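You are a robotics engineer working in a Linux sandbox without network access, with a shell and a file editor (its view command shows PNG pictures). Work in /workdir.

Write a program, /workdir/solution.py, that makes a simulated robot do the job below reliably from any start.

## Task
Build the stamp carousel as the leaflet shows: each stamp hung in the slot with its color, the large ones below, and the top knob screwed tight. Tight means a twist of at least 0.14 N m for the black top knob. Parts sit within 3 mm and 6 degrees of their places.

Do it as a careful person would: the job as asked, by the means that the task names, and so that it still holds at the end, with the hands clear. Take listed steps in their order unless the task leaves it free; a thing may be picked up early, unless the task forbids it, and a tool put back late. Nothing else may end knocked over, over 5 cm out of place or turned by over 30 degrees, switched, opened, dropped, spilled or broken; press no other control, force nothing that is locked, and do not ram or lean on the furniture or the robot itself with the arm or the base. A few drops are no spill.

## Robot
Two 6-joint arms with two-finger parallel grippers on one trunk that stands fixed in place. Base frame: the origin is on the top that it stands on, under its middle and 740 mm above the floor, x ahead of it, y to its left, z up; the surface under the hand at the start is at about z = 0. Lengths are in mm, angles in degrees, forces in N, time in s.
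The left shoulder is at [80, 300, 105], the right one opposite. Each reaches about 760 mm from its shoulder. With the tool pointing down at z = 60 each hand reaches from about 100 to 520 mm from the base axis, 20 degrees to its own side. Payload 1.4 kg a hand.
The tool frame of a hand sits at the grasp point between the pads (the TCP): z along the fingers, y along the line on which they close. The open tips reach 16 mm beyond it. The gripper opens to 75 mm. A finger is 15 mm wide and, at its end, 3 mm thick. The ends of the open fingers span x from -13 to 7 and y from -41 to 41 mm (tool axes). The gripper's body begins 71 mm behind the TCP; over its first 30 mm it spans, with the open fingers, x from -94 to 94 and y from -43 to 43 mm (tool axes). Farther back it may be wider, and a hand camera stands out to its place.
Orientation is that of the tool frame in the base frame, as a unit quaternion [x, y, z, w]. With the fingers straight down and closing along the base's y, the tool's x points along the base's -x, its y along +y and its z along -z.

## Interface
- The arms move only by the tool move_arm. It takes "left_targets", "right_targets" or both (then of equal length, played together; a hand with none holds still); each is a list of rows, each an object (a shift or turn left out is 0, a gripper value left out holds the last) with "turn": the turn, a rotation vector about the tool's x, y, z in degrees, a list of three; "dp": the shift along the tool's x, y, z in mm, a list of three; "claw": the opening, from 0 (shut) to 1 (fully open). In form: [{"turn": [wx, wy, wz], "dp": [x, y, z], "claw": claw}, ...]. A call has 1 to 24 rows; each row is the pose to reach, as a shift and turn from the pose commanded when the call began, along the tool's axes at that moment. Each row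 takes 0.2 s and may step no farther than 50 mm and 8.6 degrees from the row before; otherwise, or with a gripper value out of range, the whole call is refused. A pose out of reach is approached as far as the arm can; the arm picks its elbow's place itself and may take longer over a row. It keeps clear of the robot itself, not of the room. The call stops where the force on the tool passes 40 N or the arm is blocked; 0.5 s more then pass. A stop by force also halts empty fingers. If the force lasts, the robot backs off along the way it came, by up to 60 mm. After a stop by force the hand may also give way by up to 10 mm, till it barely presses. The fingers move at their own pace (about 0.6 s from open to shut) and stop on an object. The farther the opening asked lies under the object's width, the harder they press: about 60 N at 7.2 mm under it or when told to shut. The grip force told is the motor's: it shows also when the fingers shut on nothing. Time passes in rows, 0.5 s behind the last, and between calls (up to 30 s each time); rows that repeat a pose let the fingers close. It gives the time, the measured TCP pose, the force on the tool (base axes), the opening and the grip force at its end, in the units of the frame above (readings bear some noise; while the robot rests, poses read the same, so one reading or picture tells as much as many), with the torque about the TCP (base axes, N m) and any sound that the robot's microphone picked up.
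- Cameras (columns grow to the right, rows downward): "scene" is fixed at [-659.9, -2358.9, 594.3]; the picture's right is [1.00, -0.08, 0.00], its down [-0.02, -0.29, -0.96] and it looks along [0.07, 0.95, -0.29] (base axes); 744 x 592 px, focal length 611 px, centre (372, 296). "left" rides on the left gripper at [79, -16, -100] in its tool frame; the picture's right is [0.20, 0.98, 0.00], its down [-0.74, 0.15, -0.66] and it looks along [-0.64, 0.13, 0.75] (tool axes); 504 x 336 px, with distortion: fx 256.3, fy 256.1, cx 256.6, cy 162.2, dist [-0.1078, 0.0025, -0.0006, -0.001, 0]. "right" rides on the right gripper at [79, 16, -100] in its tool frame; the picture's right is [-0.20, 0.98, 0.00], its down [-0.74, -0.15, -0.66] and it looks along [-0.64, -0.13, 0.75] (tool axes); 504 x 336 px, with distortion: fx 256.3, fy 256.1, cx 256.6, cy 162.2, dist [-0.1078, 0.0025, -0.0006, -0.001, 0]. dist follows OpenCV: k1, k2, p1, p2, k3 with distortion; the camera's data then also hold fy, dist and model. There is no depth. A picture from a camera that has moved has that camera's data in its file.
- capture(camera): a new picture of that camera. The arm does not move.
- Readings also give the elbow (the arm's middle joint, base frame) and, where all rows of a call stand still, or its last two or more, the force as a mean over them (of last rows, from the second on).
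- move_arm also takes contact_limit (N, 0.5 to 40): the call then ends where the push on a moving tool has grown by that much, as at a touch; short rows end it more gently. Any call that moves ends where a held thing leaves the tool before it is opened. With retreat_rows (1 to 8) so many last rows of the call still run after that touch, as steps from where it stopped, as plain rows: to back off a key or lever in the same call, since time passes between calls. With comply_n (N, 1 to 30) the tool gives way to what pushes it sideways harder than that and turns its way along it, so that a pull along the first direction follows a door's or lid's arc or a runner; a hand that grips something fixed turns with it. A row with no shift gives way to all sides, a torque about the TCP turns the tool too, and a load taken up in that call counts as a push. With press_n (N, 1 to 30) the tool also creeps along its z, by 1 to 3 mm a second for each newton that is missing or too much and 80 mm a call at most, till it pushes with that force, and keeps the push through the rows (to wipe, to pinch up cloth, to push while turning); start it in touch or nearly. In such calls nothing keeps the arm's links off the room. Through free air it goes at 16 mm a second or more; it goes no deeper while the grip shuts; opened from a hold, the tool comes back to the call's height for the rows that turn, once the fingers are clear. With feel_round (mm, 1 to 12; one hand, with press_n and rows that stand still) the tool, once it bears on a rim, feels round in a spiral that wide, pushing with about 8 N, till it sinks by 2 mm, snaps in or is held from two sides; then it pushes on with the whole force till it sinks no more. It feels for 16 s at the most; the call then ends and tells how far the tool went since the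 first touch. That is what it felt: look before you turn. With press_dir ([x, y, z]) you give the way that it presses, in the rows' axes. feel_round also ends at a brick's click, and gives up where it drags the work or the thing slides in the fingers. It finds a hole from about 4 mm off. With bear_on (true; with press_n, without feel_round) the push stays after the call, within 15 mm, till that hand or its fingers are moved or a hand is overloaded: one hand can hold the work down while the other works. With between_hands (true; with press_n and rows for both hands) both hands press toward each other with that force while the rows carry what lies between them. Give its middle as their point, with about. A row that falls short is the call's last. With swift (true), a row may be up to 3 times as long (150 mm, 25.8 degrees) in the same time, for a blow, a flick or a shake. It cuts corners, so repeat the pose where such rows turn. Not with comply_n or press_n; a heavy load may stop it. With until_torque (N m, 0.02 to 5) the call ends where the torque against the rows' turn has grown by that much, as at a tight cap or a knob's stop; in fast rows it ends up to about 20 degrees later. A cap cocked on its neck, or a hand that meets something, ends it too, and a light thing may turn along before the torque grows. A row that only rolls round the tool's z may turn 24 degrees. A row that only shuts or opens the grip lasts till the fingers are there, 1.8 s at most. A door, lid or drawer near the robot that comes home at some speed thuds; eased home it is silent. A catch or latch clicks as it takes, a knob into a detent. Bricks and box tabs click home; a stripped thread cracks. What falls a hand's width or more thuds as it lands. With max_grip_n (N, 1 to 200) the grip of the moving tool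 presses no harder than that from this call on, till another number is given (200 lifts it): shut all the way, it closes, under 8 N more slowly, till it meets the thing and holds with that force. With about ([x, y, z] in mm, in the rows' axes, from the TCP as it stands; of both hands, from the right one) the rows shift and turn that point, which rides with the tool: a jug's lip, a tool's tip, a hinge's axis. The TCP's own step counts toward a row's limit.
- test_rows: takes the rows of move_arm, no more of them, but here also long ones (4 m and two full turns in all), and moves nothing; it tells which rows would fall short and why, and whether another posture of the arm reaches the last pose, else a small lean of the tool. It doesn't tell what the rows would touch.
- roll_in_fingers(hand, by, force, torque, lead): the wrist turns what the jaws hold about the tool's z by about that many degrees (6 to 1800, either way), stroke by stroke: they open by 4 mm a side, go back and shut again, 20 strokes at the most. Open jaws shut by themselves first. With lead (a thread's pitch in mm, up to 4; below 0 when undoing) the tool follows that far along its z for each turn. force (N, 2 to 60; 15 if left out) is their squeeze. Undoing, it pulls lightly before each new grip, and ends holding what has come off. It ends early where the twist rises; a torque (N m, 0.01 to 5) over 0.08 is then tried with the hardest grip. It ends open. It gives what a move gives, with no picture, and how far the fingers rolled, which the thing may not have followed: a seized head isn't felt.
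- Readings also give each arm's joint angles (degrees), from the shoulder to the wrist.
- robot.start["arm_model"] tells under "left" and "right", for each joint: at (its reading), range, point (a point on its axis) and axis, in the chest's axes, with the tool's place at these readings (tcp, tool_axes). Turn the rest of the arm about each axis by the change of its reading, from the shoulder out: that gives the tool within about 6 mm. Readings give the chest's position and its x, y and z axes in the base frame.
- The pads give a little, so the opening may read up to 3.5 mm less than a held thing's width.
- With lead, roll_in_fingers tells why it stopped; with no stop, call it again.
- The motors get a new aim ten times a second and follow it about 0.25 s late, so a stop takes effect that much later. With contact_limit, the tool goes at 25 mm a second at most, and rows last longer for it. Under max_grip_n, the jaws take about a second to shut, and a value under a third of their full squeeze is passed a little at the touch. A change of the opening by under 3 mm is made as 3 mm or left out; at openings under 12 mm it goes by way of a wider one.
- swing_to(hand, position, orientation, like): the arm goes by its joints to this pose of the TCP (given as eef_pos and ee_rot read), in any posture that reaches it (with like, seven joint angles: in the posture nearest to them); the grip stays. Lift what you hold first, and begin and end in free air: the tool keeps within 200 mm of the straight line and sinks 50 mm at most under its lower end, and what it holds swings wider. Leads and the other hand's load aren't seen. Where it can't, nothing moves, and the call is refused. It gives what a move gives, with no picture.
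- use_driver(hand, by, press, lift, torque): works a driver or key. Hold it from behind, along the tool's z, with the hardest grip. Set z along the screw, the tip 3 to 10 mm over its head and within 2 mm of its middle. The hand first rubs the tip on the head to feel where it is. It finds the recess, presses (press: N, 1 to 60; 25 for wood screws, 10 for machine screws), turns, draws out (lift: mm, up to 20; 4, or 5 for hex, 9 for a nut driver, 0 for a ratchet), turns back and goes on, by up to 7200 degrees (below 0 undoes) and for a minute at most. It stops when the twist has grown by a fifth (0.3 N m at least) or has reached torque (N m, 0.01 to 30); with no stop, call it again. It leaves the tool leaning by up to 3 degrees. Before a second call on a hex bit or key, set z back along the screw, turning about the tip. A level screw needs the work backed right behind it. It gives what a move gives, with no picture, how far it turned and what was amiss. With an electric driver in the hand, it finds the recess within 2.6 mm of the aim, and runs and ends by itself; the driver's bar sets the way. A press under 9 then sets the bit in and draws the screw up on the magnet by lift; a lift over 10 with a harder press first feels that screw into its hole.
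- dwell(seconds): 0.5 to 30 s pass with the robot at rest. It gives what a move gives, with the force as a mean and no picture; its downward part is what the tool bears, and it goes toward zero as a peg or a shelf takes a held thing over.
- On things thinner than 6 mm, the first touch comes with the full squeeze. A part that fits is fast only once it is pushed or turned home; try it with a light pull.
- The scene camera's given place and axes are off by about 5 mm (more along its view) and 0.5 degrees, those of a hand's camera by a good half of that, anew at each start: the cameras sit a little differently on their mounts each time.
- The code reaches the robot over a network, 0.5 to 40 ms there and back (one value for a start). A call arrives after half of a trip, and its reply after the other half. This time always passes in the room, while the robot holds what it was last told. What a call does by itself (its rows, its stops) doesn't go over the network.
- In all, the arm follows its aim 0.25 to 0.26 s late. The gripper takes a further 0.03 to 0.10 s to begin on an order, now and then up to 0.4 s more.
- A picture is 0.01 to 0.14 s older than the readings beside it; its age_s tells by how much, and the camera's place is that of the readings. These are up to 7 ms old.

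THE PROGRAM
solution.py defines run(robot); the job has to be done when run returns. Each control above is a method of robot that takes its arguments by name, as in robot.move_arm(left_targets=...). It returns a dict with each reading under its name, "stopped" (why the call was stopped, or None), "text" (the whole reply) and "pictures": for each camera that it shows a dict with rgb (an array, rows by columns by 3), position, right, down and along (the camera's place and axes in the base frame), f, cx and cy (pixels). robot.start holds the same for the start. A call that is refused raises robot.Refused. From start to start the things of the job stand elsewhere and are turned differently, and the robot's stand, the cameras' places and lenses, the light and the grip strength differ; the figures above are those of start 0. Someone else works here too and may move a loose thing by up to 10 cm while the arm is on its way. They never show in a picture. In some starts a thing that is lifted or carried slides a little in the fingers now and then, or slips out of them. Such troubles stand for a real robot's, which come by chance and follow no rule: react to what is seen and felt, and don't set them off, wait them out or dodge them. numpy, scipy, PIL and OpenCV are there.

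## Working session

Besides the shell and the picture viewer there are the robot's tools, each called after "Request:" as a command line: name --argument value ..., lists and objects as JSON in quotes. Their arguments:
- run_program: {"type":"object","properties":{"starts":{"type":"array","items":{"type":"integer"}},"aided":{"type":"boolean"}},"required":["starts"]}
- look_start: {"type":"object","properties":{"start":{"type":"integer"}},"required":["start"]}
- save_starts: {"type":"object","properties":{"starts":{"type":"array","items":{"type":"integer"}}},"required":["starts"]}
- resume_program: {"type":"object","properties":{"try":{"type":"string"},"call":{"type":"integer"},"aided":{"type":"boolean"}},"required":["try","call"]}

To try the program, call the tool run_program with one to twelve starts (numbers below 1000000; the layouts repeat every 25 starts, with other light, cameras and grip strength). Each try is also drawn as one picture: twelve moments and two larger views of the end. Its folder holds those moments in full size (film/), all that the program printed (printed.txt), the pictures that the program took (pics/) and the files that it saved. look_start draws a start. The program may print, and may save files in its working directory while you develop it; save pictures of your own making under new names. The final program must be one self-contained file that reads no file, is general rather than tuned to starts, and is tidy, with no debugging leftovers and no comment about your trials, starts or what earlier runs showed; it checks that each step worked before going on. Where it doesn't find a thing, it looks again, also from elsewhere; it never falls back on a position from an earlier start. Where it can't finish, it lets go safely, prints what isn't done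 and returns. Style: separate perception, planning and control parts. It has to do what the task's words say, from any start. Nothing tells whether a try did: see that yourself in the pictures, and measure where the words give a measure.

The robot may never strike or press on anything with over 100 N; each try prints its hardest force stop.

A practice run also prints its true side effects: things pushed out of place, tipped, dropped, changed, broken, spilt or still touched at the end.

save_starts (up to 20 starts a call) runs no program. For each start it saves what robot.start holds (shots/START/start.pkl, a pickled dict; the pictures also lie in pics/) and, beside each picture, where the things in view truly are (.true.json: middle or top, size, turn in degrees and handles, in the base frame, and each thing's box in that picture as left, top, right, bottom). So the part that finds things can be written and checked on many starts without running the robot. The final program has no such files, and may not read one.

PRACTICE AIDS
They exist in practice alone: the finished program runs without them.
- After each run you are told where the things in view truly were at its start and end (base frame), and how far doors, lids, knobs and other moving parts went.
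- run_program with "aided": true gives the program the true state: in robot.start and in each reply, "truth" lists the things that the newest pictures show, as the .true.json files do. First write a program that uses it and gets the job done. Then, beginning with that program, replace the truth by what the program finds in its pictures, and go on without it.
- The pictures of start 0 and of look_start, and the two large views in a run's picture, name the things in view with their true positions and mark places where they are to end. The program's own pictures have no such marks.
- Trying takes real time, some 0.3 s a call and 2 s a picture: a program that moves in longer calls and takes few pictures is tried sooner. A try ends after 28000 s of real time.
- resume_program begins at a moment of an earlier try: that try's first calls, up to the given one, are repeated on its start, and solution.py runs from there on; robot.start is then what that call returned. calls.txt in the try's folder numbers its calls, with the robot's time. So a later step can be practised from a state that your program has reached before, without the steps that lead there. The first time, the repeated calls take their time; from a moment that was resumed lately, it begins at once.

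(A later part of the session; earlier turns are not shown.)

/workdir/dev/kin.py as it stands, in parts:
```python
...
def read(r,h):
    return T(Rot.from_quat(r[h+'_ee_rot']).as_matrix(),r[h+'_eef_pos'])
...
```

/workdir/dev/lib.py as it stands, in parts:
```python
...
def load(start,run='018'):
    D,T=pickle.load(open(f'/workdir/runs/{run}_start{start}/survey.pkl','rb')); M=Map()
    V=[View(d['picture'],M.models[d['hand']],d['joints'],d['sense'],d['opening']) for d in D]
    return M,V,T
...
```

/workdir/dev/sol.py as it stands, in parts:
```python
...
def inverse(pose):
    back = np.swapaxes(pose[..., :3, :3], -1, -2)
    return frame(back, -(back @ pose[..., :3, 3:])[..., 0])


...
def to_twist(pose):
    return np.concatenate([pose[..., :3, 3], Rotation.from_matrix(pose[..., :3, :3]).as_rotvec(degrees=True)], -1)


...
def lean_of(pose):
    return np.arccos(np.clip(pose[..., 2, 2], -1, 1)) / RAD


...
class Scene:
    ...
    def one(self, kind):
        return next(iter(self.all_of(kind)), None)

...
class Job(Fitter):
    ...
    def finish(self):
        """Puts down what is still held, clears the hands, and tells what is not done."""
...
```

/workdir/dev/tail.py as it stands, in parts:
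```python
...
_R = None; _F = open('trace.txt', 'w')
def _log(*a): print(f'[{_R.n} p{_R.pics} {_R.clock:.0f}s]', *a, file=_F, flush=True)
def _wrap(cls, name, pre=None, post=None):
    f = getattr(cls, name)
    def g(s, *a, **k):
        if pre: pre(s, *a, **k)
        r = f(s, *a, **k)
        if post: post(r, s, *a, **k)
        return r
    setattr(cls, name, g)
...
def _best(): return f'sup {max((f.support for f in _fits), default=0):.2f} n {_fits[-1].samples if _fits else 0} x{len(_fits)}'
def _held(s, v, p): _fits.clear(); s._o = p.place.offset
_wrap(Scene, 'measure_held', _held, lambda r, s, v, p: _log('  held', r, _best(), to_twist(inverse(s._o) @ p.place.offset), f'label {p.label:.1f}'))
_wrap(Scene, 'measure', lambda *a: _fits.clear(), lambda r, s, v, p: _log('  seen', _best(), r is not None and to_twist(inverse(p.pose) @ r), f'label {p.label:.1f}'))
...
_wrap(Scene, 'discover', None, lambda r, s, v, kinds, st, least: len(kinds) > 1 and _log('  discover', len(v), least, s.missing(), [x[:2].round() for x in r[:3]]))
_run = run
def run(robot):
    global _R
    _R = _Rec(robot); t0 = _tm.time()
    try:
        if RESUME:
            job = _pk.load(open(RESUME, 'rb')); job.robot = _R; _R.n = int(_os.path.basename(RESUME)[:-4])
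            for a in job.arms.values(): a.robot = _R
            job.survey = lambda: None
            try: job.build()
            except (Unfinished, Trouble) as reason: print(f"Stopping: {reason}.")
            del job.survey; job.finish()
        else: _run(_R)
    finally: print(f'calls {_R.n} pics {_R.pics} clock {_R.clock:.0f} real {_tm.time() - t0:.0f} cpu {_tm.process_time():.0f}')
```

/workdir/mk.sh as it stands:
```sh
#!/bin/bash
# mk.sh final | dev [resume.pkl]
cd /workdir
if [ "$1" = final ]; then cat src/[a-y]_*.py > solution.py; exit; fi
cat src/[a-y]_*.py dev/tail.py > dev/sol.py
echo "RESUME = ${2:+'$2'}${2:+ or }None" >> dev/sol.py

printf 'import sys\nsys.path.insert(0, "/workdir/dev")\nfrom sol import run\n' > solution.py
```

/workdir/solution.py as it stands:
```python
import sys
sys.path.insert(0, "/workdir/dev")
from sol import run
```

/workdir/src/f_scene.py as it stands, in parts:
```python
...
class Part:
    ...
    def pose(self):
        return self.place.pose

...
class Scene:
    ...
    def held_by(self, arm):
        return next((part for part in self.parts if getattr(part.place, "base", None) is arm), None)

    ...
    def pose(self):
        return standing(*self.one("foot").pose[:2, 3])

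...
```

```bash
cd /workdir/runs/022_start6 && ls pics | head -8; ls pics | wc -l; grep -n "small red" trace.txt | sed 's/  */ /g' | cut -c1-150 | head -12; sed 's/  */ /g' trace.txt | grep -E "TAKE|POST|SLOT|TURN|TABLE|TROUBLE|READ" | cut -c1-110 | sed -n 1,60p; cat /workdir/dev/mont.py
```

```text
000_left.json
000_left.png
000_right.json
000_right.png
000_scene.json
000_scene.png
010_left.json
010_left.png
452
20:[114 p42 246s] SURVEY large wheel[464. 248.]9/0.0 small wheel[ 449. -306.]-6/0.0 foot[339. -18.]0/0.0 long sleeve[ 388. -157.]-1/0.0 short sleeve[4
281:[535 p147 1099s] refind small red stamp (125, 0.7) False [0. 0.] 0 label 1.5
296:[554 p152 1134s] refind small red stamp (125, 0.7) False [0. 0.] 0 label 1.5
311:[569 p156 1170s] refind small red stamp (125, 0.7) False [0. 0.] 0 label 1.5
315:[579 p158 1187s] refind small red stamp (125, 0.7) False [0. 0.] 0 label 1.5
382:[668 p181 1364s] TAKE right small red stamp cost 2.3 tilt 40 way 0 ang 0.0 [ 279.3 -114.6 0. ]
384:[672 p182 1372s] refind small red stamp (125, 0.66) False [0. 0.] 0 label 1.5
385:[672 p182 1372s] TROUBLE the small red stamp is not where it was
386:[672 p182 1372s] SEARCH small red stamp
388:[675 p183 1376s] refind small red stamp (np.float64(130.0), 0.66) False [0. 0.] 0 label 1.5
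390:[678 p184 1379s] refind small red stamp (np.float64(130.0), 0.66) False [0. 0.] 0 label 1.5
392:[681 p185 1383s] refind small red stamp (np.float64(240.0), 0.66) False [0. 0.] 0 label 1.5
[114 p42 246s] TAKE right long sleeve cost 0.9 tilt 60 way 0 ang 0.0 [ 388.3 -157.2 0. ]
[123 p44 265s] POST right long sleeve cost 0.6 tilt 60 way 0 ang 0.0 [ 0. 0. 18.]
[139 p47 301s] TAKE right small yellow stamp cost 4.5 tilt 25 way 0 ang 0.0 [ 340.9 -112.3 0. ]
[147 p49 318s] TABLE right small yellow stamp cost 4.5 tilt 27 way 0 ang 0.0 [155. 16.9 0. ]
[155 p51 333s] TAKE left large wheel cost 3.2 tilt -45 way 0 ang 0.0 [464.2 247.6 0. ]
[163 p52 353s] TROUBLE the fingers did not get round the large wheel
[163 p52 353s] TAKE left large wheel cost 3.0 tilt 46 way 0 ang 0.0 [464.2 247.6 0. ]
[173 p54 372s] POST left large wheel cost 2.2 tilt 46 way 0 ang 0.0 [ 0. 0. 96.9]
[190 p57 404s] READ_LABEL large teal stamp
[194 p58 411s] TAKE left large orange stamp cost 0.0 tilt 25 way 0 ang 0.0 [220.6 75.3 0. ]
[203 p60 429s] SLOT left large orange stamp cost 0.0 tilt 25 way 0 ang 0.0 
[212 p63 445s] TURN left large orange stamp cost 0.0 tilt 25 way 0 ang 0.0 
[215 p64 449s] TAKE left large red stamp cost 0.2 tilt 25 way 0 ang 0.0 [293.9 136.8 0. ]
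[224 p66 468s] SLOT left large red stamp cost 0.2 tilt 25 way 0 ang 0.0 
[234 p69 488s] TAKE left large teal stamp cost 1.3 tilt 33 way 0 ang 0.0 [167.1 411.8 0. ]
[243 p71 506s] SLOT left large teal stamp cost 1.9 tilt 31 way 0 ang 0.0 
[252 p74 524s] TURN right large teal stamp cost 0.0 tilt 25 way 0 ang 0.0 
[257 p75 535s] TAKE right large purple stamp cost 1.2 tilt 33 way 0 ang 0.0 [197. 194.1 0. ]
[266 p77 552s] SLOT right large purple stamp cost 1.2 tilt 34 way 0 ang 0.0 
[276 p80 572s] TAKE left large pink stamp cost 2.4 tilt 25 way 2 ang 0.0 [190.6 253. 0. ]
[285 p82 593s] SLOT left large pink stamp cost 1.4 tilt 25 way 0 ang 0.0 
[294 p85 609s] TAKE left large blue stamp cost 2.5 tilt 46 way 0 ang 0.0 [288.9 340.4 0. ]
[302 p87 623s] SLOT left large blue stamp cost 1.5 tilt 44 way 0 ang 0.0 
[308 p89 642s] TROUBLE the wheel is not to be seen
[308 p89 642s] SLOT left large blue stamp cost 3.5 tilt 44 way 0 ang 0.0 
[318 p93 664s] TROUBLE the wheel is not to be seen
[318 p93 664s] SLOT left large blue stamp cost 4.9 tilt 44 way 0 ang 0.0 
[326 p96 683s] TROUBLE the wheel is not to be seen
[326 p96 683s] TABLE left large blue stamp cost 4.9 tilt 44 way 0 ang 0.0 [290. 182.1 0. ]
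[334 p98 699s] TAKE right large blue stamp cost 0.8 tilt 33 way 0 ang 0.0 [293.5 180. 0. ]
[344 p100 720s] SLOT right large blue stamp cost 0.3 tilt 34 way 0 ang 0.0 
[353 p103 736s] TURN right large pink stamp cost 2.0 tilt 25 way 0 ang 75 
[366 p106 768s] TAKE left large yellow stamp cost 0.5 tilt 25 way 0 ang 0.0 [228. 413.3 0. ]
[375 p108 786s] SLOT left large yellow stamp cost 0.0 tilt 25 way 0 ang 0.0 
[384 p111 802s] TAKE left large green stamp cost 0.5 tilt 33 way 0 ang 0.0 [430.9 401.3 0. ]
[393 p113 820s] SLOT left large green stamp cost 0.1 tilt 34 way 0 ang 0.0 
[403 p116 839s] TAKE left short sleeve cost 0.0 tilt 40 way 0 ang 0.0 [465.5 80.5 0. ]
[412 p118 856s] POST left short sleeve cost 0.0 tilt 38 way 0 ang 0.0 [ 0. 0. 113.]
[487 p136 1009s] TAKE right small wheel cost 0.4 tilt 33 way 0 ang 0.0 [ 449.2 -305.1 0. ]
[496 p138 1025s] POST right small wheel cost 0.0 tilt 33 way 0 ang 0.0 [ 0. 0. 158.]
[512 p141 1052s] TAKE right small orange stamp cost 0.3 tilt 33 way 0 ang 0.0 [488. -59.2 0. ]
[521 p143 1069s] SLOT right small orange stamp cost 0.4 tilt 33 way 0 ang 0.0 
[530 p146 1085s] TAKE left small black stamp cost 0.7 tilt 33 way 0 ang 0.0 [ 225.1 -170.1 0. ]
[540 p148 1108s] SLOT left small black stamp cost 0.0 tilt 32 way 0 ang 0.0 
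[550 p151 1126s] TAKE left small yellow stamp cost 0.8 tilt 40 way 0 ang 0.0 [152.1 9.9 0. ]
[558 p153 1141s] SLOT left small yellow stamp cost 0.4 tilt 39 way 0 ang 0.0 
[563 p154 1155s] TROUBLE the wheel is not to be seen
[563 p154 1155s] SLOT left small yellow stamp cost 1.9 tilt 39 way 0 ang 0.0 
[567 p155 1164s] TROUBLE the slot of the small yellow stamp is elsewhere
[567 p155 1164s] TABLE left small yellow stamp cost 4.6 tilt 22 way 0 ang 0.0 [230. 137.3 0. ]
[575 p157 1181s] TAKE left small blue stamp cost 0.1 tilt 33 way 0 ang 0.0 [161.1 -52.2 0. ]
[583 p159 1194s] SLOT left small blue stamp cost 0.0 tilt 32 way 0 ang 0.0 
[587 p160 1201s] TROUBLE the slot of the small blue stamp is elsewhere
[587 p160 1201s] TABLE left small blue stamp cost 4.8 tilt 33 way 0 ang 0.0 [305. 167.2 0. ]
[595 p162 1217s] TAKE right small yellow stamp cost 0.6 tilt 33 way 0 ang 0.0 [230.1 135.4 0. ]
[605 p164 1238s] SLOT right small yellow stamp cost 0.1 tilt 33 way 0 ang 0.0 
[611 p166 1253s] TROUBLE the small yellow stamp is not in its slot
[611 p166 1253s] TABLE right small yellow stamp cost 4.9 tilt 25 way 0 ang 0.0 [ 440. -252.7 0. ]
[619 p168 1266s] TAKE right small blue stamp cost 0.3 tilt 33 way 0 ang 0.0 [307.8 167.5 0. ]
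[629 p170 1286s] SLOT right small blue stamp cost 0.3 tilt 34 way 0 ang 0.0 
import cv2,numpy as np,sys
def mont(ims,n=3,f='/tmp/a.png',s=1):
    ims=list(ims)
    while len(ims)%n: ims.append(ims[0]*0)
    m=np.vstack([np.hstack(ims[i:i+n]) for i in range(0,len(ims),n)])
    if s!=1: m=cv2.resize(m,None,fx=s,fy=s,interpolation=cv2.INTER_AREA if s<1 else cv2.INTER_CUBIC)
    cv2.imwrite(f,m)
```

```bash
cd /workdir/runs/022_start6 && ls pics | grep png | tr '\n' ' ' | sed 's/.png//g; s/_left/L/g; s/_right/R/g' | cut -c1-1500; echo; sed -n 138,150p calls.txt | cut -c1-150; sed -n 20p trace.txt | sed 's/  */ /g'; sed -n 21,48p trace.txt | sed 's/  */ /g' | cut -c1-150
```

```text
000L 000R 000_scene 010L 012L 014L 017L 019L 024L 032R 034R 038R 040R 043R 045R 049L 052L 054L 056L 061L 063L 071R 073R 076R 078R 081R 083R 087L 090L 093L 096L 098L 101L 105R 107R 109R 112R 116R 119R 124L 128L 133L 136L 139L 143L 148R 153R 155R 168R 170R 176R 180R 182R 188R 195L 204L 209L 212L 222L 228L 232L 237L 242L 245L 247L 251L 255L 260L 264L 269L 271L 275L 280L 285L 288L 290L 294L 300R 304R 309R 314R 316R 320R 325L 330L 333L 335L 339L 343L 348L 351L 353L 357L 359L 361L 364L 368L 370L 372L 375L 381L 387R 392R 395R 398R 402R 406R 411R 415R 421L 425L 428L 430L 434L 438L 444L 448L 450L 454L 458L 463L 467L 471L 475L 479L 483L 487L 492L 496L 500L 504L 508L 512L 517L 521L 525L 529L 538L 540L 547R 551R 554R 562R 567R 571R 577R 580R 582R 586R 591L 596L 600L 602L 607L 611L 615L 619L 623L 626L 631L 637L 641L 644L 647L 652L 658R 663R 666R 669R 672R 677R 683R 688R 691R 693R 697R 701R 706R 709R 711R 715R 718R 724R 728R 732R 735R 738R 741R 745R 749L 752L 755L 757L 759L 761L 764L 766L 768L 772R 774R 776R 779R 781R 783R 787L 789L 791L 793L 796L 799R 801R 803R 806R 810R 817R 822R 826R 828R 831R 836R 840R 844R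 848R 851R 853R 857R 

138 298.0 s capture
139 301.3 s move_arm
140 304.8 s move_arm
141 308.1 s move_arm
142 310.9 s move_arm
143 310.9 s capture
144 314.2 s move_arm
145 316.3 s move_arm
146 318.1 s move_arm
147 318.1 s capture
148 322.7 s move_arm
149 322.7 s capture
150 325.1 s move_arm
[114 p42 246s] SURVEY large wheel[464. 248.]9/0.0 small wheel[ 449. -306.]-6/0.0 foot[339. -18.]0/0.0 long sleeve[ 388. -157.]-1/0.0 short sleeve[466. 80.]-4/0.0 small red stamp[ 279. -115.]112/1.5 collar[103. 70.]0/0.0 large red stamp[294. 137.]21/1.4 small black stamp[ 225. -170.]142/0.6 knob[ 336. -312.]-0/0.0 large blue stamp[290. 341.]86/4.3 small yellow stamp[ 341. -112.]-52/1.9 large green stamp[431. 401.]13/1.5 large teal stamp[170. 415.]44/0.0 large purple stamp[197. 194.]133/2.6 small blue stamp[161. -53.]-57/1.3 small orange stamp[488. -60.]-139/0.9 small green stamp[ 135. -302.]-176/5.4 large pink stamp[191. 253.]81/2.6 large orange stamp[221. 75.]-63/0.6 large yellow stamp[229. 413.]-130/0.7 []
[114 p42 246s] TAKE right long sleeve cost 0.9 tilt 60 way 0 ang 0.0 [ 388.3 -157.2 0. ]
[119 p43 258s] seen sup 0.98 n 123 x1 [-0.1 0.6 0.4 0.1 -0.1 0. ] label 0.0
[121 p43 263s] width 20.4
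[123 p44 265s] held True sup 0.97 n 106 x1 [-1.4 0.6 0.8 1. -0. -1.2] label 0.0
[123 p44 265s] POST right long sleeve cost 0.6 tilt 60 way 0 ang 0.0 [ 0. 0. 18.]
[125 p45 270s] held True sup 0.95 n 106 x1 [-0. -0.1 0. -0.3 0.2 -0.1] label 0.0
[127 p45 275s] tapped in [ -0.6 0.2 199.4]
[130 p45 280s] caught True [ -0.4 -0.4 199.5]
[136 p46 297s] held True sup 0.94 n 106 x1 [ 0.2 -0.3 0. -0.1 -0.4 -0.6] label 0.0
[136 p46 297s] release at [ 0.8 -0.3 18.5]
[138 p47 298s] threaded True sup 0.93 n 160 x1 [ 0.9 -0.8 18.5]
[139 p47 301s] TAKE right small yellow stamp cost 4.5 tilt 25 way 0 ang 0.0 [ 340.9 -112.3 0. ]
[143 p48 311s] seen sup 0.67 n 133 x1 [ 0.4 4.1 -1.9 1.6 -0.1 -2.7] label 4.1
[145 p48 316s] width 17.5
[147 p49 318s] held True sup 0.78 n 109 x6 [-0.1 -2.4 1.5 -1.3 0.2 1.7] label 7.4
[147 p49 318s] TABLE right small yellow stamp cost 4.5 tilt 27 way 0 ang 0.0 [155. 16.9 0. ]
[149 p50 323s] held True sup 0.68 n 111 x6 [ 0.8 4.2 -0.2 5. -0.6 -0.5] label 10.8
[151 p50 327s] release at [-184.4 33.4 -0.9]
[154 p51 331s] seen sup 0.80 n 133 x1 [-1.8 -2.3 -2.1 1.3 -0.1 0.9] label 12.6
[155 p51 333s] TAKE left large wheel cost 3.2 tilt -45 way 0 ang 0.0 [464.2 247.6 0. ]
[160 p52 345s] seen sup 0.99 n 254 x1 [-1.7 3.3 -3.3 -0.4 0.3 0.4] label 0.0
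[163 p52 353s] TROUBLE the fingers did not get round the large wheel
[163 p52 353s] TAKE left large wheel cost 3.0 tilt 46 way 0 ang 0.0 [464.2 247.6 0. ]
[168 p53 363s] seen sup 0.98 n 288 x1 [-1.1 2.4 1.5 -0.1 -0.3 -0.1] label 0.0
[171 p53 370s] width 22.1
[173 p54 372s] held True sup 0.93 n 279 x1 [-0.3 0.3 -2.6 -0.1 0.1 0.1] label 0.0
[173 p54 372s] POST left large wheel cost 2.2 tilt 46 way 0 ang 0.0 [ 0. 0. 96.9]
[176 p55 378s] held True sup 0.83 n 280 x1 [-0.2 -0. 0.1 0.1 -0.1 0. ] label 0.0
```

```bash
cd /workdir && cat > dev/pv.py <<'E'
import sys,glob,cv2,numpy as np
run=glob.glob(f'/workdir/runs/{sys.argv[1]}*')[0]
fs=[f for f in sorted(glob.glob(run+'/pics/*.png'),key=lambda f:int(f.split('/')[-1].split('_')[0])) if not f.split('/')[-1].startswith('000')]
args=sys.argv[2:]; cols=3; s=1
if args[0].startswith('c'): cols=int(args[0][1:]); args=args[1:]
if args[0].startswith('s'): s=float(args[0][1:]); args=args[1:]
ims=[]
for a in args:
    im=cv2.rotate(cv2.imread(fs[int(a)-1]),cv2.ROTATE_180); im=(255*(im/255)**.8).astype(np.uint8)
    im=cv2.resize(im,None,fx=s,fy=s,interpolation=cv2.INTER_CUBIC if s>=1 else cv2.INTER_AREA)
    cv2.putText(im,'p'+a+fs[int(a)-1].split('_')[-1][0],(4,14),0,.5,(0,0,255),1); ims.append(im)
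while len(ims)%cols: ims.append(ims[0]*0)
cv2.imwrite('/tmp/a.png',np.vstack([np.hstack(ims[i:i+cols]) for i in range(0,len(ims),cols)]))
E
python3 dev/pv.py 022 43 48 49 50 75 98 136 141 147
```

```text
(no output)
```

View /tmp/a.png

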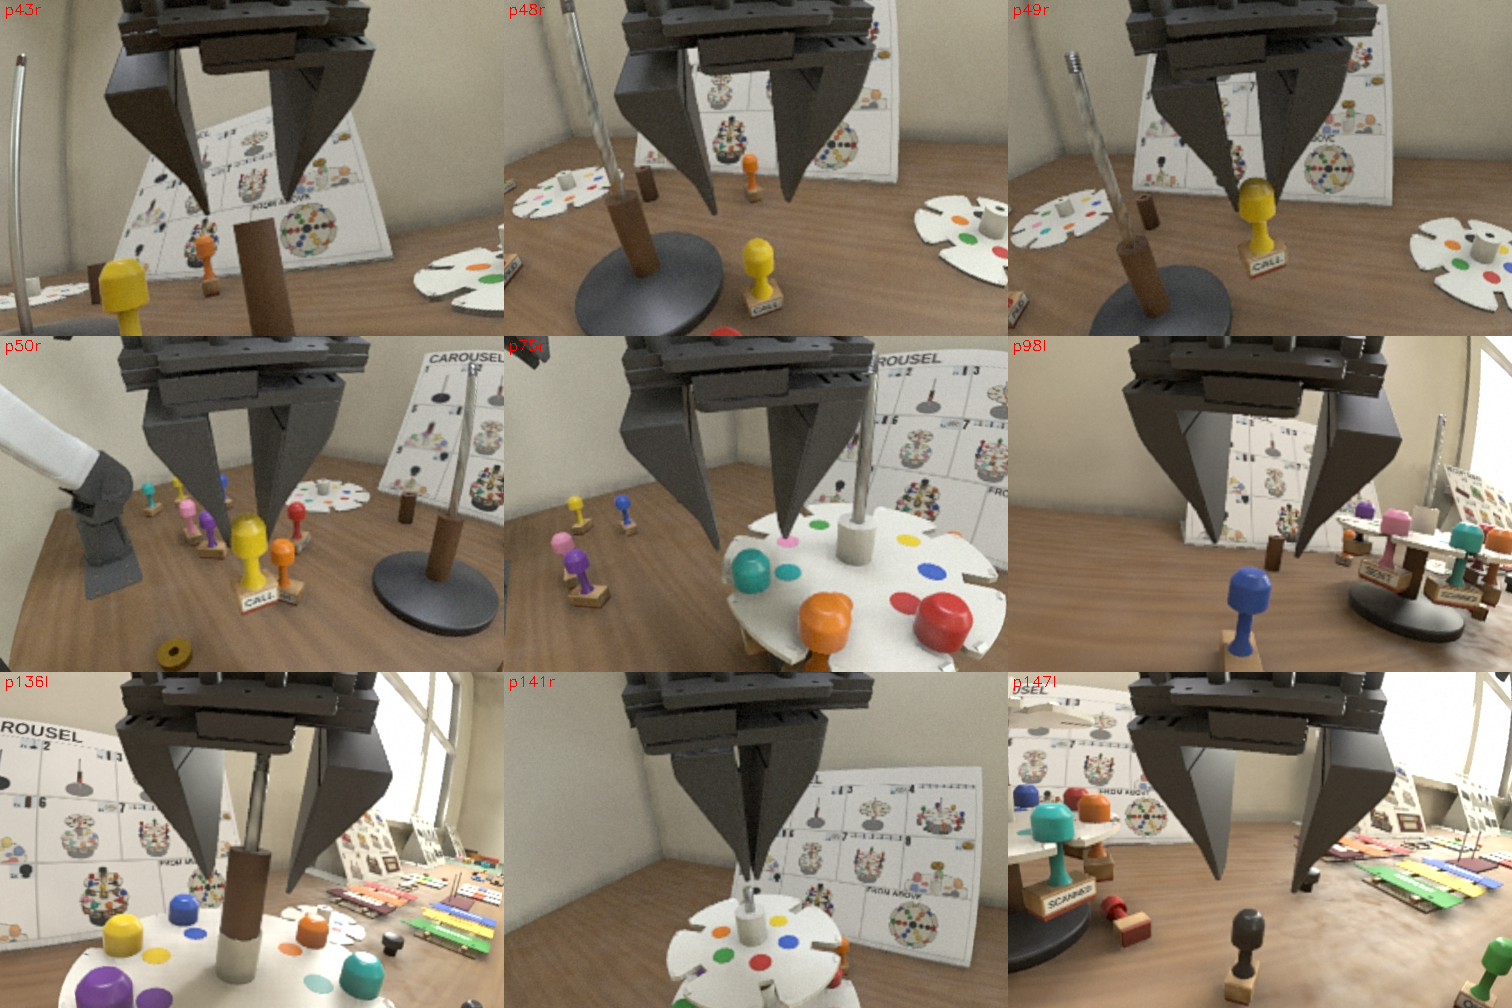

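```bash
cd /workdir && python3 dev/pv.py 022 c4 s0.75 55 57 61 63 67 72 74 78 80 84 88 101 103 104 106 110 && sed 's/  */ /g' runs/022_start6/trace.txt | sed -n 150,205p | cut -c1-130
```

```text
[311 p90 648s] wheel True sup 0.66 n 140 x8 [-4.1 0.1 81.5] yaw -30.6 lean 1.1
[311 p90 648s] slot [ 12.2 -37.8 7.1 -0.3 -1.4 4.7]
[313 p91 651s] held True sup 0.85 n 174 x1 [ 0. -0.1 -0.2 -0.1 0.6 0.2] label 9.1
[313 p91 651s] wheel True sup 0.92 n 165 x1 [ 0.6 1.3 79.9] yaw -26.0 lean 0.7
[313 p91 651s] slot [-13.5 -36.2 12.6 -0.5 2. -4.2]
[315 p92 654s] held True sup 0.83 n 173 x1 [ 0.1 0. 0.1 0.1 -0.6 -0.1] label 9.2
[315 p92 654s] wheel True sup 0.94 n 114 x1 [-1.2 -1.4 82.3] yaw -26.3 lean 0.7
[315 p92 654s] slot [ 0.2 -36.3 4.7 0.4 -0.6 -0.2]
[317 p93 658s] held False sup 0.42 n 157 x6 [0. 0. 0. 0. 0. 0.] label 9.2
[317 p93 658s] wheel False sup 0.42 n 186 x8 [-1.2 -1.4 82.3] yaw -26.3 lean 0.7
[318 p93 664s] TROUBLE the wheel is not to be seen
[318 p93 664s] SLOT left large blue stamp cost 4.9 tilt 44 way 0 ang 0.0 
[321 p94 670s] held True sup 0.82 n 160 x6 [ 0. 0. 0.1 0.1 -0.2 -0.1] label 9.3
[321 p94 670s] wheel True sup 0.63 n 173 x8 [-2.4 0.5 80.9] yaw -30.6 lean 0.9
[321 p94 670s] slot [ 7.3 -39.7 11. 0.3 -0.8 4. ]
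[323 p95 673s] held True sup 0.82 n 175 x1 [-0.3 -0. 0.2 -0.2 -0.2 0.3] label 9.4
[323 p95 673s] wheel True sup 0.70 n 174 x8 [-2.8 -1.4 81. ] yaw -27.9 lean 0.1
[323 p95 673s] slot [ -3.9 -35.4 12.1 -1.1 0. -2.2]
[325 p96 678s] held True sup 0.47 n 157 x6 [-0.3 -0.5 -0.2 -0.7 0.7 -3.3] label 9.6
[325 p96 678s] wheel False sup 0.40 n 179 x8 [-2.8 -1.4 81. ] yaw -27.9 lean 0.1
[326 p96 683s] TROUBLE the wheel is not to be seen
[326 p96 683s] TABLE left large blue stamp cost 4.9 tilt 44 way 0 ang 0.0 [290. 182.1 0. ]
[328 p97 688s] held True sup 0.84 n 174 x1 [ 0.7 0.3 -0.1 0.5 -0.4 4.1] label 9.9
[330 p97 693s] release at [-44.5 197.9 1.7]
[333 p98 697s] seen sup 0.91 n 162 x1 [-0.6 -0.1 -0.7 -0.2 -0.5 -0.5] label 10.1
[334 p98 699s] TAKE right large blue stamp cost 0.8 tilt 33 way 0 ang 0.0 [293.5 180. 0. ]
[339 p99 710s] seen sup 0.76 n 183 x1 [ 1.2 2. -0.7 0.8 -0. 4.6] label 12.2
[342 p99 718s] width 21.6
[344 p100 720s] held True sup 0.89 n 174 x2 [-0.6 -1.4 0.4 -0.2 -0. -4.6] label 15.6
[344 p100 720s] SLOT right large blue stamp cost 0.3 tilt 34 way 0 ang 0.0 
[347 p101 726s] held True sup 0.82 n 177 x1 [ 0. -0.1 -0.1 -0.2 0.2 1.6] label 19.0
[347 p101 726s] wheel True sup 0.84 n 81 x1 [-1.3 -0.1 83.9] yaw -28.7 lean 0.7
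[347 p101 726s] slot [ -0.1 -38.4 6. -0.1 0.8 2.5]
[349 p102 730s] held True sup 0.64 n 158 x6 [ 1. 3.4 0.2 3.7 -0.7 -2.9] label 22.4
[349 p102 730s] wheel True sup 0.94 n 114 x1 [-1.1 -1.1 84.4] yaw -29.1 lean 0.6
[349 p102 730s] slot [ 1.3 4.6 8.9 3.8 -0.6 -2.2]
[350 p102 734s] release at [ 18.8 -65.1 44. ]
[353 p103 736s] wheel True sup 0.96 n 178 x1 [ 0.7 -2.2 84.9] yaw -29.5 lean 0.2
[353 p103 736s] hung 0.15 sup 0.78 n 141 x1 [ 0.6 3.7 -0.4 2.1 -0.7 0.6]
[353 p103 736s] TURN right large pink stamp cost 2.0 tilt 25 way 0 ang 75 
[357 p104 747s] wheel True sup 0.91 n 213 x1 [ 0.6 -0.5 84.1] yaw -29.6 lean 0.3
[357 p104 747s] hung 0.52 sup 0.76 n 85 x1 [-0.1 -0.4 -0.2 -0.7 0. -2.1]
[359 p104 752s] width 21.8
[362 p105 762s] held True sup 0.54 n 117 x6 [-1.9 -0.4 -0.5 -0.2 2.2 1.6] label 4.1
[362 p105 762s] wheel True sup 0.85 n 168 x1 [-0.3 -1.3 83.6] yaw 43.9 lean 0.3
[362 p105 762s] slot [-3.1 -0.1 4.6 -0. 2.5 3.1]
[363 p105 765s] release at [-68.6 0.6 41.8]
[366 p106 768s] wheel True sup 0.90 n 210 x1 [ 0.9 -1.7 84.4] yaw 44.3 lean 0.3
[366 p106 768s] hung 0.16 sup 0.73 n 84 x1 [ 0.1 -0.1 -0.1 -0.2 0.1 0.7]
[366 p106 768s] TAKE left large yellow stamp cost 0.5 tilt 25 way 0 ang 0.0 [228. 413.3 0. ]
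[371 p107 779s] seen sup 0.95 n 177 x1 [-1.2 -0.8 -0. 0.7 -0.2 -0.6] label 2.9
[373 p107 784s] width 22.1
[375 p108 786s] held True sup 0.89 n 161 x1 [-0.7 -1. 0.5 -0.7 0. 0.2] label 2.9
[375 p108 786s] SLOT left large yellow stamp cost 0.0 tilt 25 way 0 ang 0.0 
[378 p109 793s] held True sup 0.82 n 158 x3 [ 0.1 -0.4 0.6 -0.7 1.2 0.3] label 2.9
[378 p109 793s] wheel True sup 0.88 n 153 x1 [ 1.1 1.3 81. ] yaw 44.6 lean 0.3
```

View /tmp/a.png

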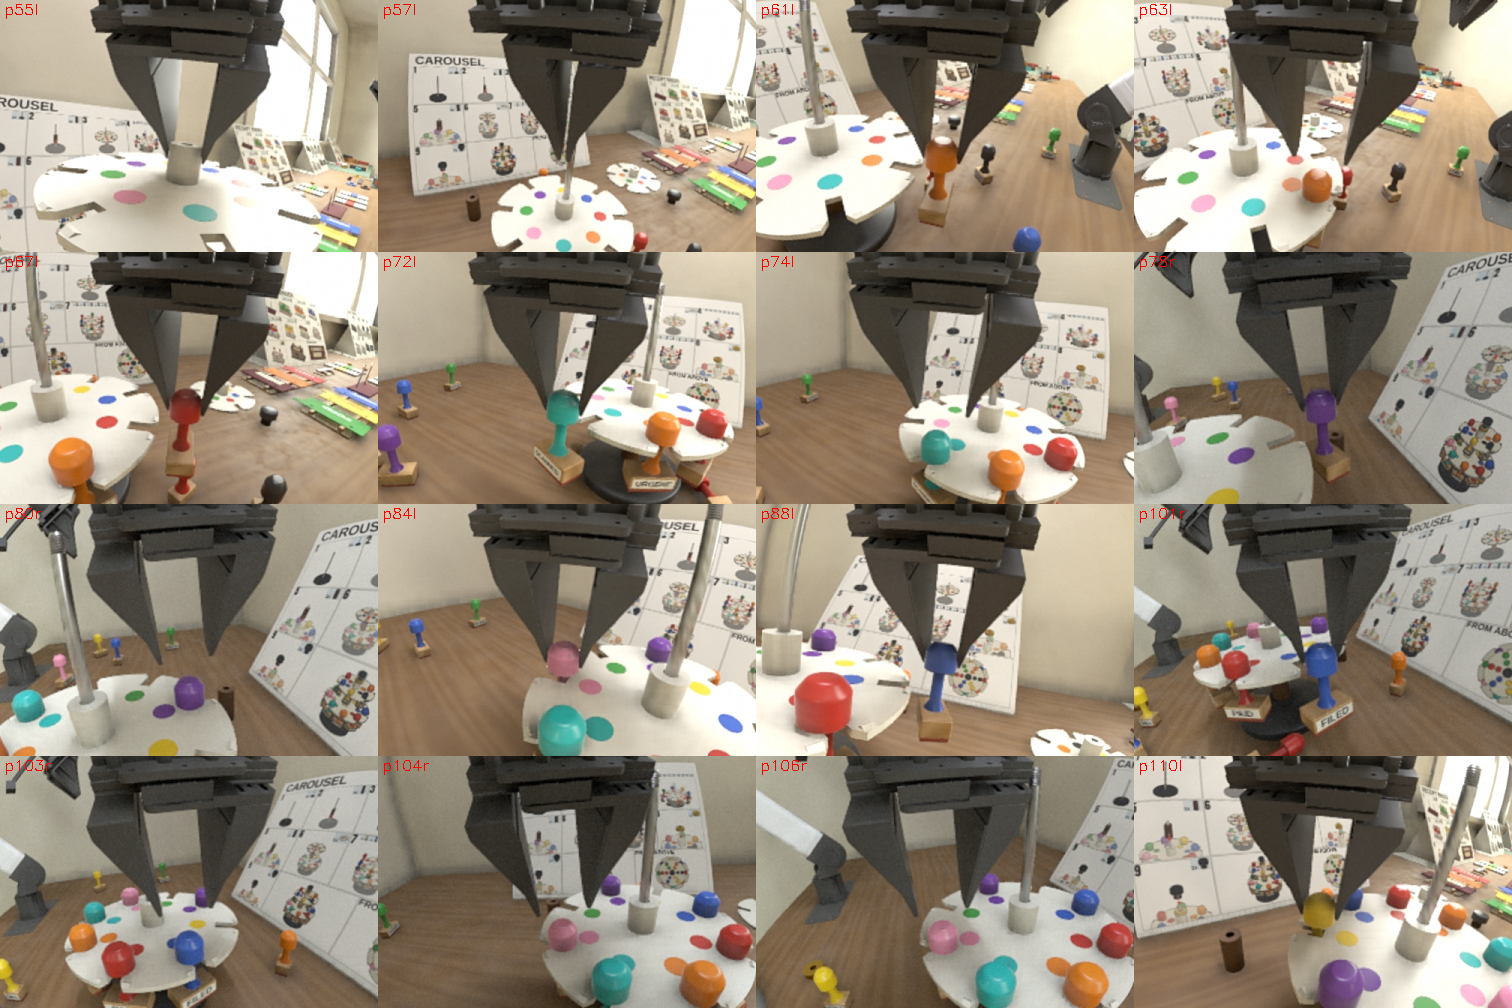

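```bash
cd /workdir && python3 dev/pv.py 022 c3 s1 89 93 154 155 166 215
```

```text
(no output)
```

View /tmp/a.png

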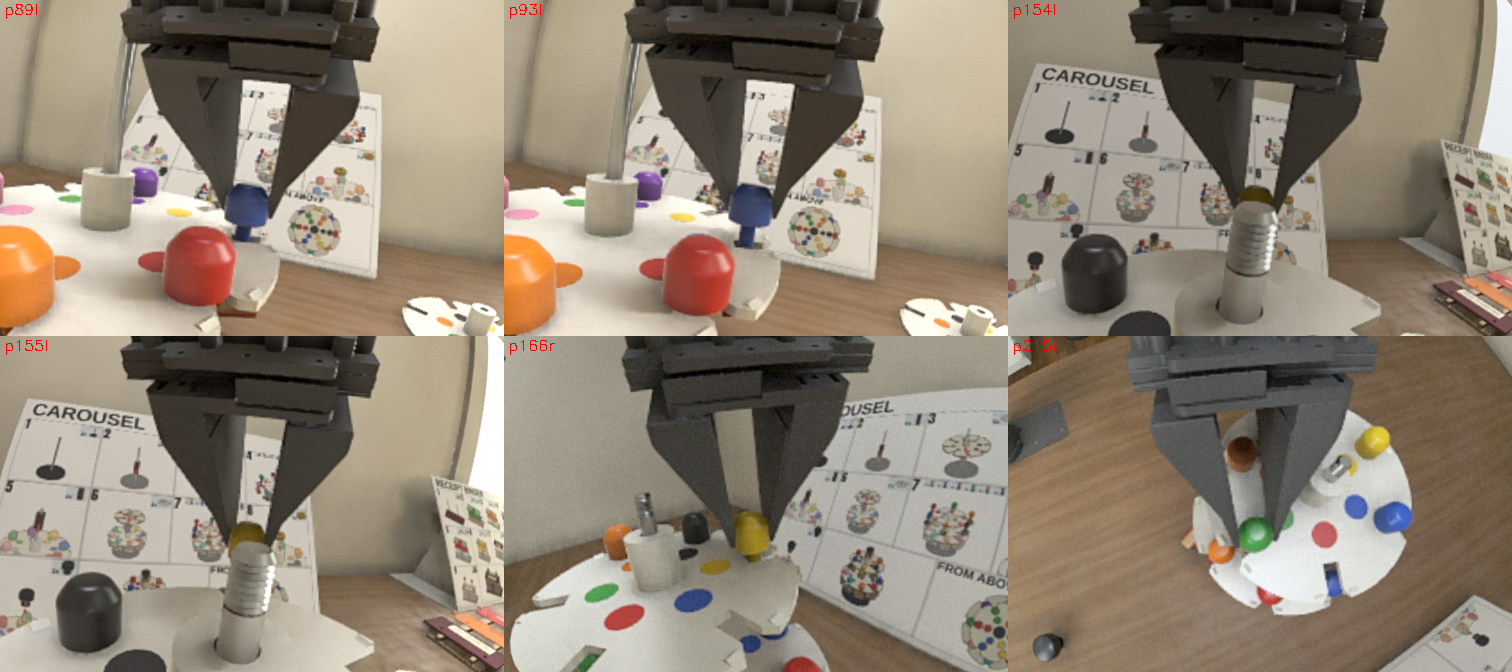

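```bash
cd /workdir && python3 dev/pv.py 022 c4 s0.75 119 120 121 124 126 130 134 135; f=$(ls shots/6/pics/*.true.json | head -1); python3 -c "
import json,sys
d=json.load(open('$f')); d=d if isinstance(d,list) else d.get('things',d)
for t in d[:40]:
    if any(k in t['name'] for k in ('stamp','wheel')): print(t)
" | head -5 | cut -c1-400; cat runs/022_start6/printed.txt | tail -5 | cut -c1-300
```

```text
{'name': 'large stamp wheel', 'centre': [454.0, 260.0, 15.0], 'size': [175.0, 175.0, 30.0], 'yaw': -80.0, 'tilt': 0, 'foot_top_z': [0.0, 30.0], 'box': [128, 9, 310, 169]}
{'name': 'large red stamp', 'centre': [286.0, 144.0, 32.0], 'size': [38.0, 23.0, 64.0], 'yaw': 24.0, 'tilt': 0, 'foot_top_z': [0.0, 64.0], 'box': [67, -112, 115, -83]}
{'name': 'large blue stamp', 'centre': [277.0, 347.0, 32.0], 'size': [38.0, 23.0, 64.0], 'yaw': 88.0, 'tilt': 0, 'foot_top_z': [0.0, 64.0], 'box': [348, -120, 457, -43]}
{'name': 'large purple stamp', 'centre': [188.0, 199.0, 32.0], 'size': [38.0, 23.0, 64.0], 'yaw': 134.0, 'tilt': 0, 'foot_top_z': [0.0, 64.0]}
{'name': 'large green stamp', 'centre': [417.0, 412.0, 32.0], 'size': [38.0, 23.0, 64.0], 'yaw': 13.0, 'tilt': 0, 'foot_top_z': [0.0, 64.0], 'box': [364, 92, 412, 159]}
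Trying again: the small green stamp is not in its slot.
Trying again: the small green stamp is not where it was.
Stopping: a small stamp could not be fitted.
Not done: small red stamp not fitted, collar not fitted, knob not fitted, knob not tight.
calls 795 pics 223 clock 1616 real 617 cpu 91
```

View /tmp/a.png

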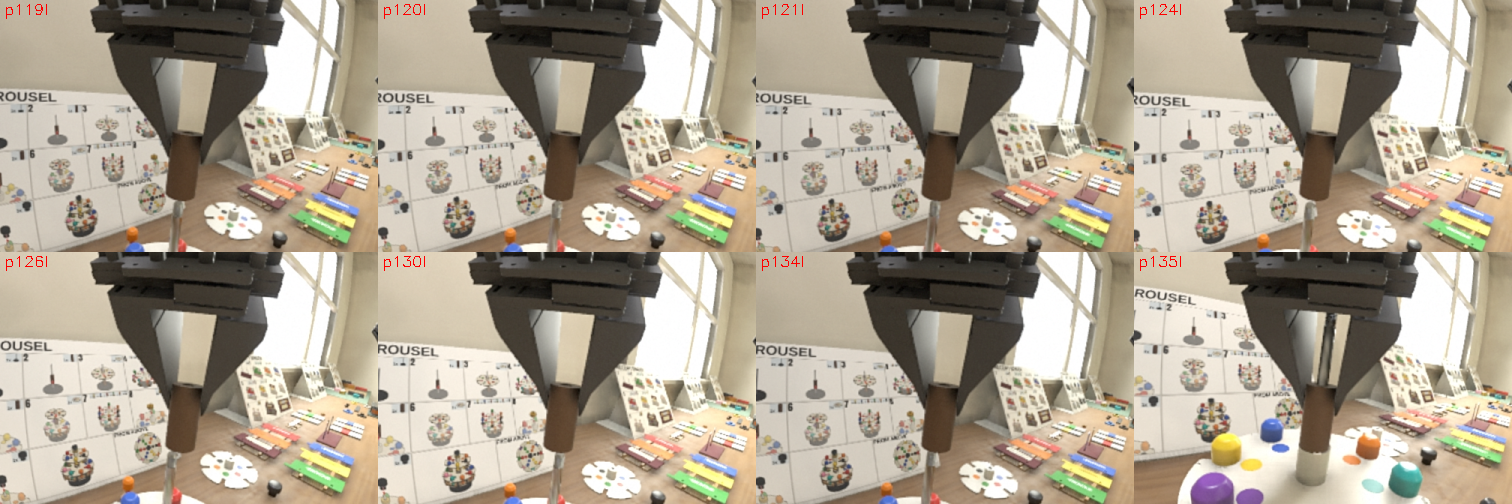

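```bash
cd /workdir && python3 - <<'E'
s=open('dev/tail.py').read()
s=s.replace("_run = run\n",'''def _true(p):
    n = {'large wheel': 'large stamp wheel', 'small wheel': 'small stamp wheel'}.get(p.kind, str(p))
    return _R.truth.get(n) or next((t for k, t in _R.truth.items() if all(w in k for w in str(p).split())), None)
def _slid(r, a, *poses, speed=10, end='rest'):
    if VERBOSE:
        job = _JOB[0]; p = job.scene.held_by(a)
        _log('     slide', end, 'miss', (a.pose - poses[-1])[:3, 3], 'part', p and (p.pose - job.scene.pose)[:3, 3], 'strain', a.strain)
_wrap(Arm, 'slide', None, _slid)
_JOB = []
_wrap(Job, 'build', lambda s: _JOB.append(s))
def _halt(s, *a):
    if UNTIL and _R.n > UNTIL: raise SystemExit
_wrap(Job, 'advance', _halt)
VERBOSE = _os.path.exists('/workdir/dev/VERBOSE'); UNTIL = int(open('/workdir/dev/UNTIL').read()) if _os.path.exists('/workdir/dev/UNTIL') else 0
_run = run
''')
s=s.replace("    finally: print(","    except SystemExit: pass\n    finally: print(")
s=s.replace("lambda r, s, v, p: _log('  held', r, _best(), to_twist(inverse(s._o) @ p.place.offset), f'label {p.label:.1f}'))","lambda r, s, v, p: _log('  held', r, _best(), to_twist(inverse(s._o) @ p.place.offset), f'label {p.label:.1f} lean {lean_of(p.pose):.1f}', 'true', _true(p) and (_true(p)['tilt'], _true(p)['foot_top_z'][0], round(p.pose[2, 3], 1))))")
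open('dev/tail.py','w').write(s)
E
touch dev/VERBOSE; echo 413 > dev/UNTIL; ./mk.sh dev /workdir/runs/022_start6/st/412.pkl; ls runs/022_start6/st | tr '\n' ' ' | cut -c1-200; sed -n 410,414p runs/022_start6/calls.txt
```

```text
114.pkl 123.pkl 139.pkl 147.pkl 155.pkl 163.pkl 173.pkl 187.pkl 190.pkl 194.pkl 203.pkl 212.pkl 215.pkl 224.pkl 234.pkl 243.pkl 252.pkl 257.pkl 266.pkl 276.pkl 285.pkl 294.pkl 302.pkl 308.pkl 318.pkl 
410 854.7 s move_arm
411 856.4 s move_arm
412 856.5 s capture
413 857.5 s move_arm
414 862.8 s move_arm
```

Request:
resume_program --try "022_start6" --call 412 --aided true

```text
start 6: the program crashed; ended at 856 s after 0 calls; force stops 0; side effects: sc sleeve high is still touched; picture: runs/023_start6/film.png
truly, at the start (base frame, mm): long wooden sleeve middle [389.0, -147.0, 33.0], turned -24.0 degrees; large stamp wheel middle [454.0, 260.0, 15.0], turned -80.0 degrees; large red stamp middle [286.0, 144.0, 32.0], turned 24.0 degrees; large blue stamp middle [277.0, 347.0, 32.0], turned 88.0 degrees; large purple stamp middle [188.0, 199.0, 32.0], turned 134.0 degrees; large green stamp middle [417.0, 412.0, 32.0], turned 13.0 degrees; large pink stamp middle [180.0, 258.0, 32.0], turned 84.0 degrees; large orange stamp middle [215.0, 81.0, 32.0], turned -63.0 degrees; short wooden sleeve middle [460.0, 92.0, 23.0], turned 71.0 degrees; small stamp wheel middle [454.0, -294.0, 15.0], turned -5.0 degrees; small black stamp middle [226.0, -165.0, 29.0], turned 141.0 degrees; small orange stamp middle [486.0, -47.0, 29.0], turned -144.0 degrees; small green stamp middle [140.0, -298.0, 29.0], turned -172.0 degrees; small red stamp middle [279.0, -108.0, 29.0], turned 112.0 degrees; small blue stamp middle [159.0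, -49.0, 29.0], turned -54.0 degrees; small yellow stamp middle [340.0, -104.0, 29.0], turned -54.0 degrees
truly, at the end (base frame, mm): large stamp wheel middle [335.0, -10.0, 98.0], turned -45.0 degrees; large red stamp middle [384.0, -60.0, 75.0], turned 48.0 degrees; large blue stamp middle [404.0, -11.0, 75.0], turned 91.0 degrees; large yellow stamp middle [384.0, 39.0, 75.0], turned 135.0 degrees; large purple stamp middle [336.0, 59.0, 75.0], turned -176.0 degrees; large green stamp middle [284.0, 41.0, 75.0], turned -135.0 degrees; large pink stamp middle [266.0, -12.0, 75.0], turned -90.0 degrees; large teal stamp middle [286.0, -61.0, 75.0], turned -47.0 degrees; large orange stamp middle [335.0, -80.0, 75.0], turned 8.0 degrees; short wooden sleeve middle [461.0, 94.0, 101.0], turned 81.0 degrees; small stamp wheel middle [454.0, -294.0, 15.0], turned -5.0 degrees; small black stamp middle [226.0, -165.0, 29.0], turned 141.0 degrees; small orange stamp middle [486.0, -47.0, 29.0], turned -144.0 degrees; small green stamp middle [140.0, -298.0, 29.0], turned -172.0 degrees; small red stamp middle [319.0, -96.0, 9.0], turned 113.0 degrees; small blue stamp middle [159.0, -49.0, 29.0], turned -54.0 degrees
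calls 412 pics 0 clock 0 real 0 cpu 1
Traceback (most recent call last):
  File "/workdir/dev/sol.py", line 2420, in run
    try: job.build()
         ~~~~~~~~~^^
  File "/workdir/dev/sol.py", line 2362, in g
    r = f(s, *a, **k)
  File "/workdir/dev/sol.py", line 2309, in build
    self.make_room()
    ~~~~~~~~~~~~~~^^
  File "/workdir/dev/sol.py", line 2295, in make_room
    self.persist(pending, lambda parts: self.advance(parts[:1], self.planner.clear_away), 8)
    ~~~~~~~~~~~~^^^^^^^^^^^^^^^^^^^^^^^^^^^^^^^^^^^^^^^^^^^^^^^^^^^^^^^^^^^^^^^^^^^^^^^^^^^^
  File "/workdir/dev/sol.py", line 2281, in persist
    act(parts)
    ~~~^^^^^^^
  File "/workdir/dev/sol.py", line 2295, in <lambda>
    self.persist(pending, lambda parts: self.advance(parts[:1], self.planner.clear_away), 8)
                                        ~~~~~~~~~~~~^^^^^^^^^^^^^^^^^^^^^^^^^^^^^^^^^^^^
  File "/workdir/dev/sol.py", line 2362, in g
    r = f(s, *a, **k)
  File "/workdir/dev/sol.py", line 2361, in g
    if pre: pre(s, *a, **k)
            ~~~^^^^^^^^^^^^
  File "/workdir/dev/sol.py", line 2371, in <lambda>
    _wrap(Job, 'advance', lambda s, *a: _state(s)); _wrap(Job, 'tighten', lambda s, *a: _state(s))
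                                        ~~~~~~^^^
  File "/workdir/dev/sol.py", line 2370, in _state
    _os.makedirs('st', exist_ok=True); _pk.dump(job, open(f'st/{_R.n}.pkl', 'wb')); job.lenses = lenses
                                       ~~~~~~~~^^^^^^^^^^^^^^^^^^^^^^^^^^^^^^^^^^^
AttributeError: Can't get local object 'run.<locals>.<lambda>'
```

```bash
cd /workdir && python3 - <<'E'
s=open('dev/tail.py').read()
s=s.replace("            job.survey = lambda: None\n","            Job.survey = lambda s: None\n            if not job.scene.one('large wheel').resting: Job.make_room = lambda s: None\n")
s=s.replace("del job.survey; job.finish()","job.finish()")
open('dev/tail.py','w').write(s)
E
./mk.sh dev /workdir/runs/022_start6/st/412.pkl
```

```text
(no output)
```

Request:
resume_program --try "022_start6" --call 412 --aided true

```text
start 6: the program ran to its end; ended at 886 s after 15 calls; force stops 0; side effects: none; picture: runs/024_start6/film.png
truly, at the start (base frame, mm): long wooden sleeve middle [389.0, -147.0, 33.0], turned -24.0 degrees; large stamp wheel middle [454.0, 260.0, 15.0], turned -80.0 degrees; large red stamp middle [286.0, 144.0, 32.0], turned 24.0 degrees; large blue stamp middle [277.0, 347.0, 32.0], turned 88.0 degrees; large purple stamp middle [188.0, 199.0, 32.0], turned 134.0 degrees; large green stamp middle [417.0, 412.0, 32.0], turned 13.0 degrees; large pink stamp middle [180.0, 258.0, 32.0], turned 84.0 degrees; large orange stamp middle [215.0, 81.0, 32.0], turned -63.0 degrees; short wooden sleeve middle [460.0, 92.0, 23.0], turned 71.0 degrees; small stamp wheel middle [454.0, -294.0, 15.0], turned -5.0 degrees; small black stamp middle [226.0, -165.0, 29.0], turned 141.0 degrees; small orange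 stamp middle [486.0, -47.0, 29.0], turned -144.0 degrees; small green stamp middle [140.0, -298.0, 29.0], turned -172.0 degrees; small red stamp middle [279.0, -108.0, 29.0], turned 112.0 degrees; small blue stamp middle [159.0, -49.0, 29.0], turned -54.0 degrees; small yellow stamp middle [340.0, -104.0, 29.0], turned -54.0 degrees
truly, at the end (base frame, mm): large stamp wheel middle [335.0, -10.0, 98.0], turned -45.0 degrees; large red stamp middle [384.0, -60.0, 75.0], turned 48.0 degrees; large blue stamp middle [404.0, -11.0, 75.0], turned 91.0 degrees; large yellow stamp middle [384.0, 39.0, 75.0], turned 135.0 degrees; large purple stamp middle [336.0, 59.0, 75.0], turned -176.0 degrees; large green stamp middle [284.0, 41.0, 75.0], turned -135.0 degrees; large pink stamp middle [266.0, -12.0, 75.0], turned -90.0 degrees; large teal stamp middle [286.0, -61.0, 75.0], turned -47.0 degrees; large orange stamp middle [335.0, -80.0, 75.0], turned 8.0 degrees; short wooden sleeve middle [335.0, -11.0, 136.0], turned 66.0 degrees; small stamp wheel middle [454.0, -294.0, 15.0], turned -5.0 degrees; small black stamp middle [226.0, -165.0, 29.0], turned 141.0 degrees; small orange stamp middle [486.0, -47.0, 29.0], turned -144.0 degrees; small green stamp middle [140.0, -298.0, 29.0], turned -172.0 degrees; small red stamp middle [319.0, -96.0, 9.0], turned 113.0 degrees; small blue stamp middle [159.0, -49.0, 29.0], turned -54.0 degrees
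calls 427 pics 3 clock 886 real 14 cpu 1
```

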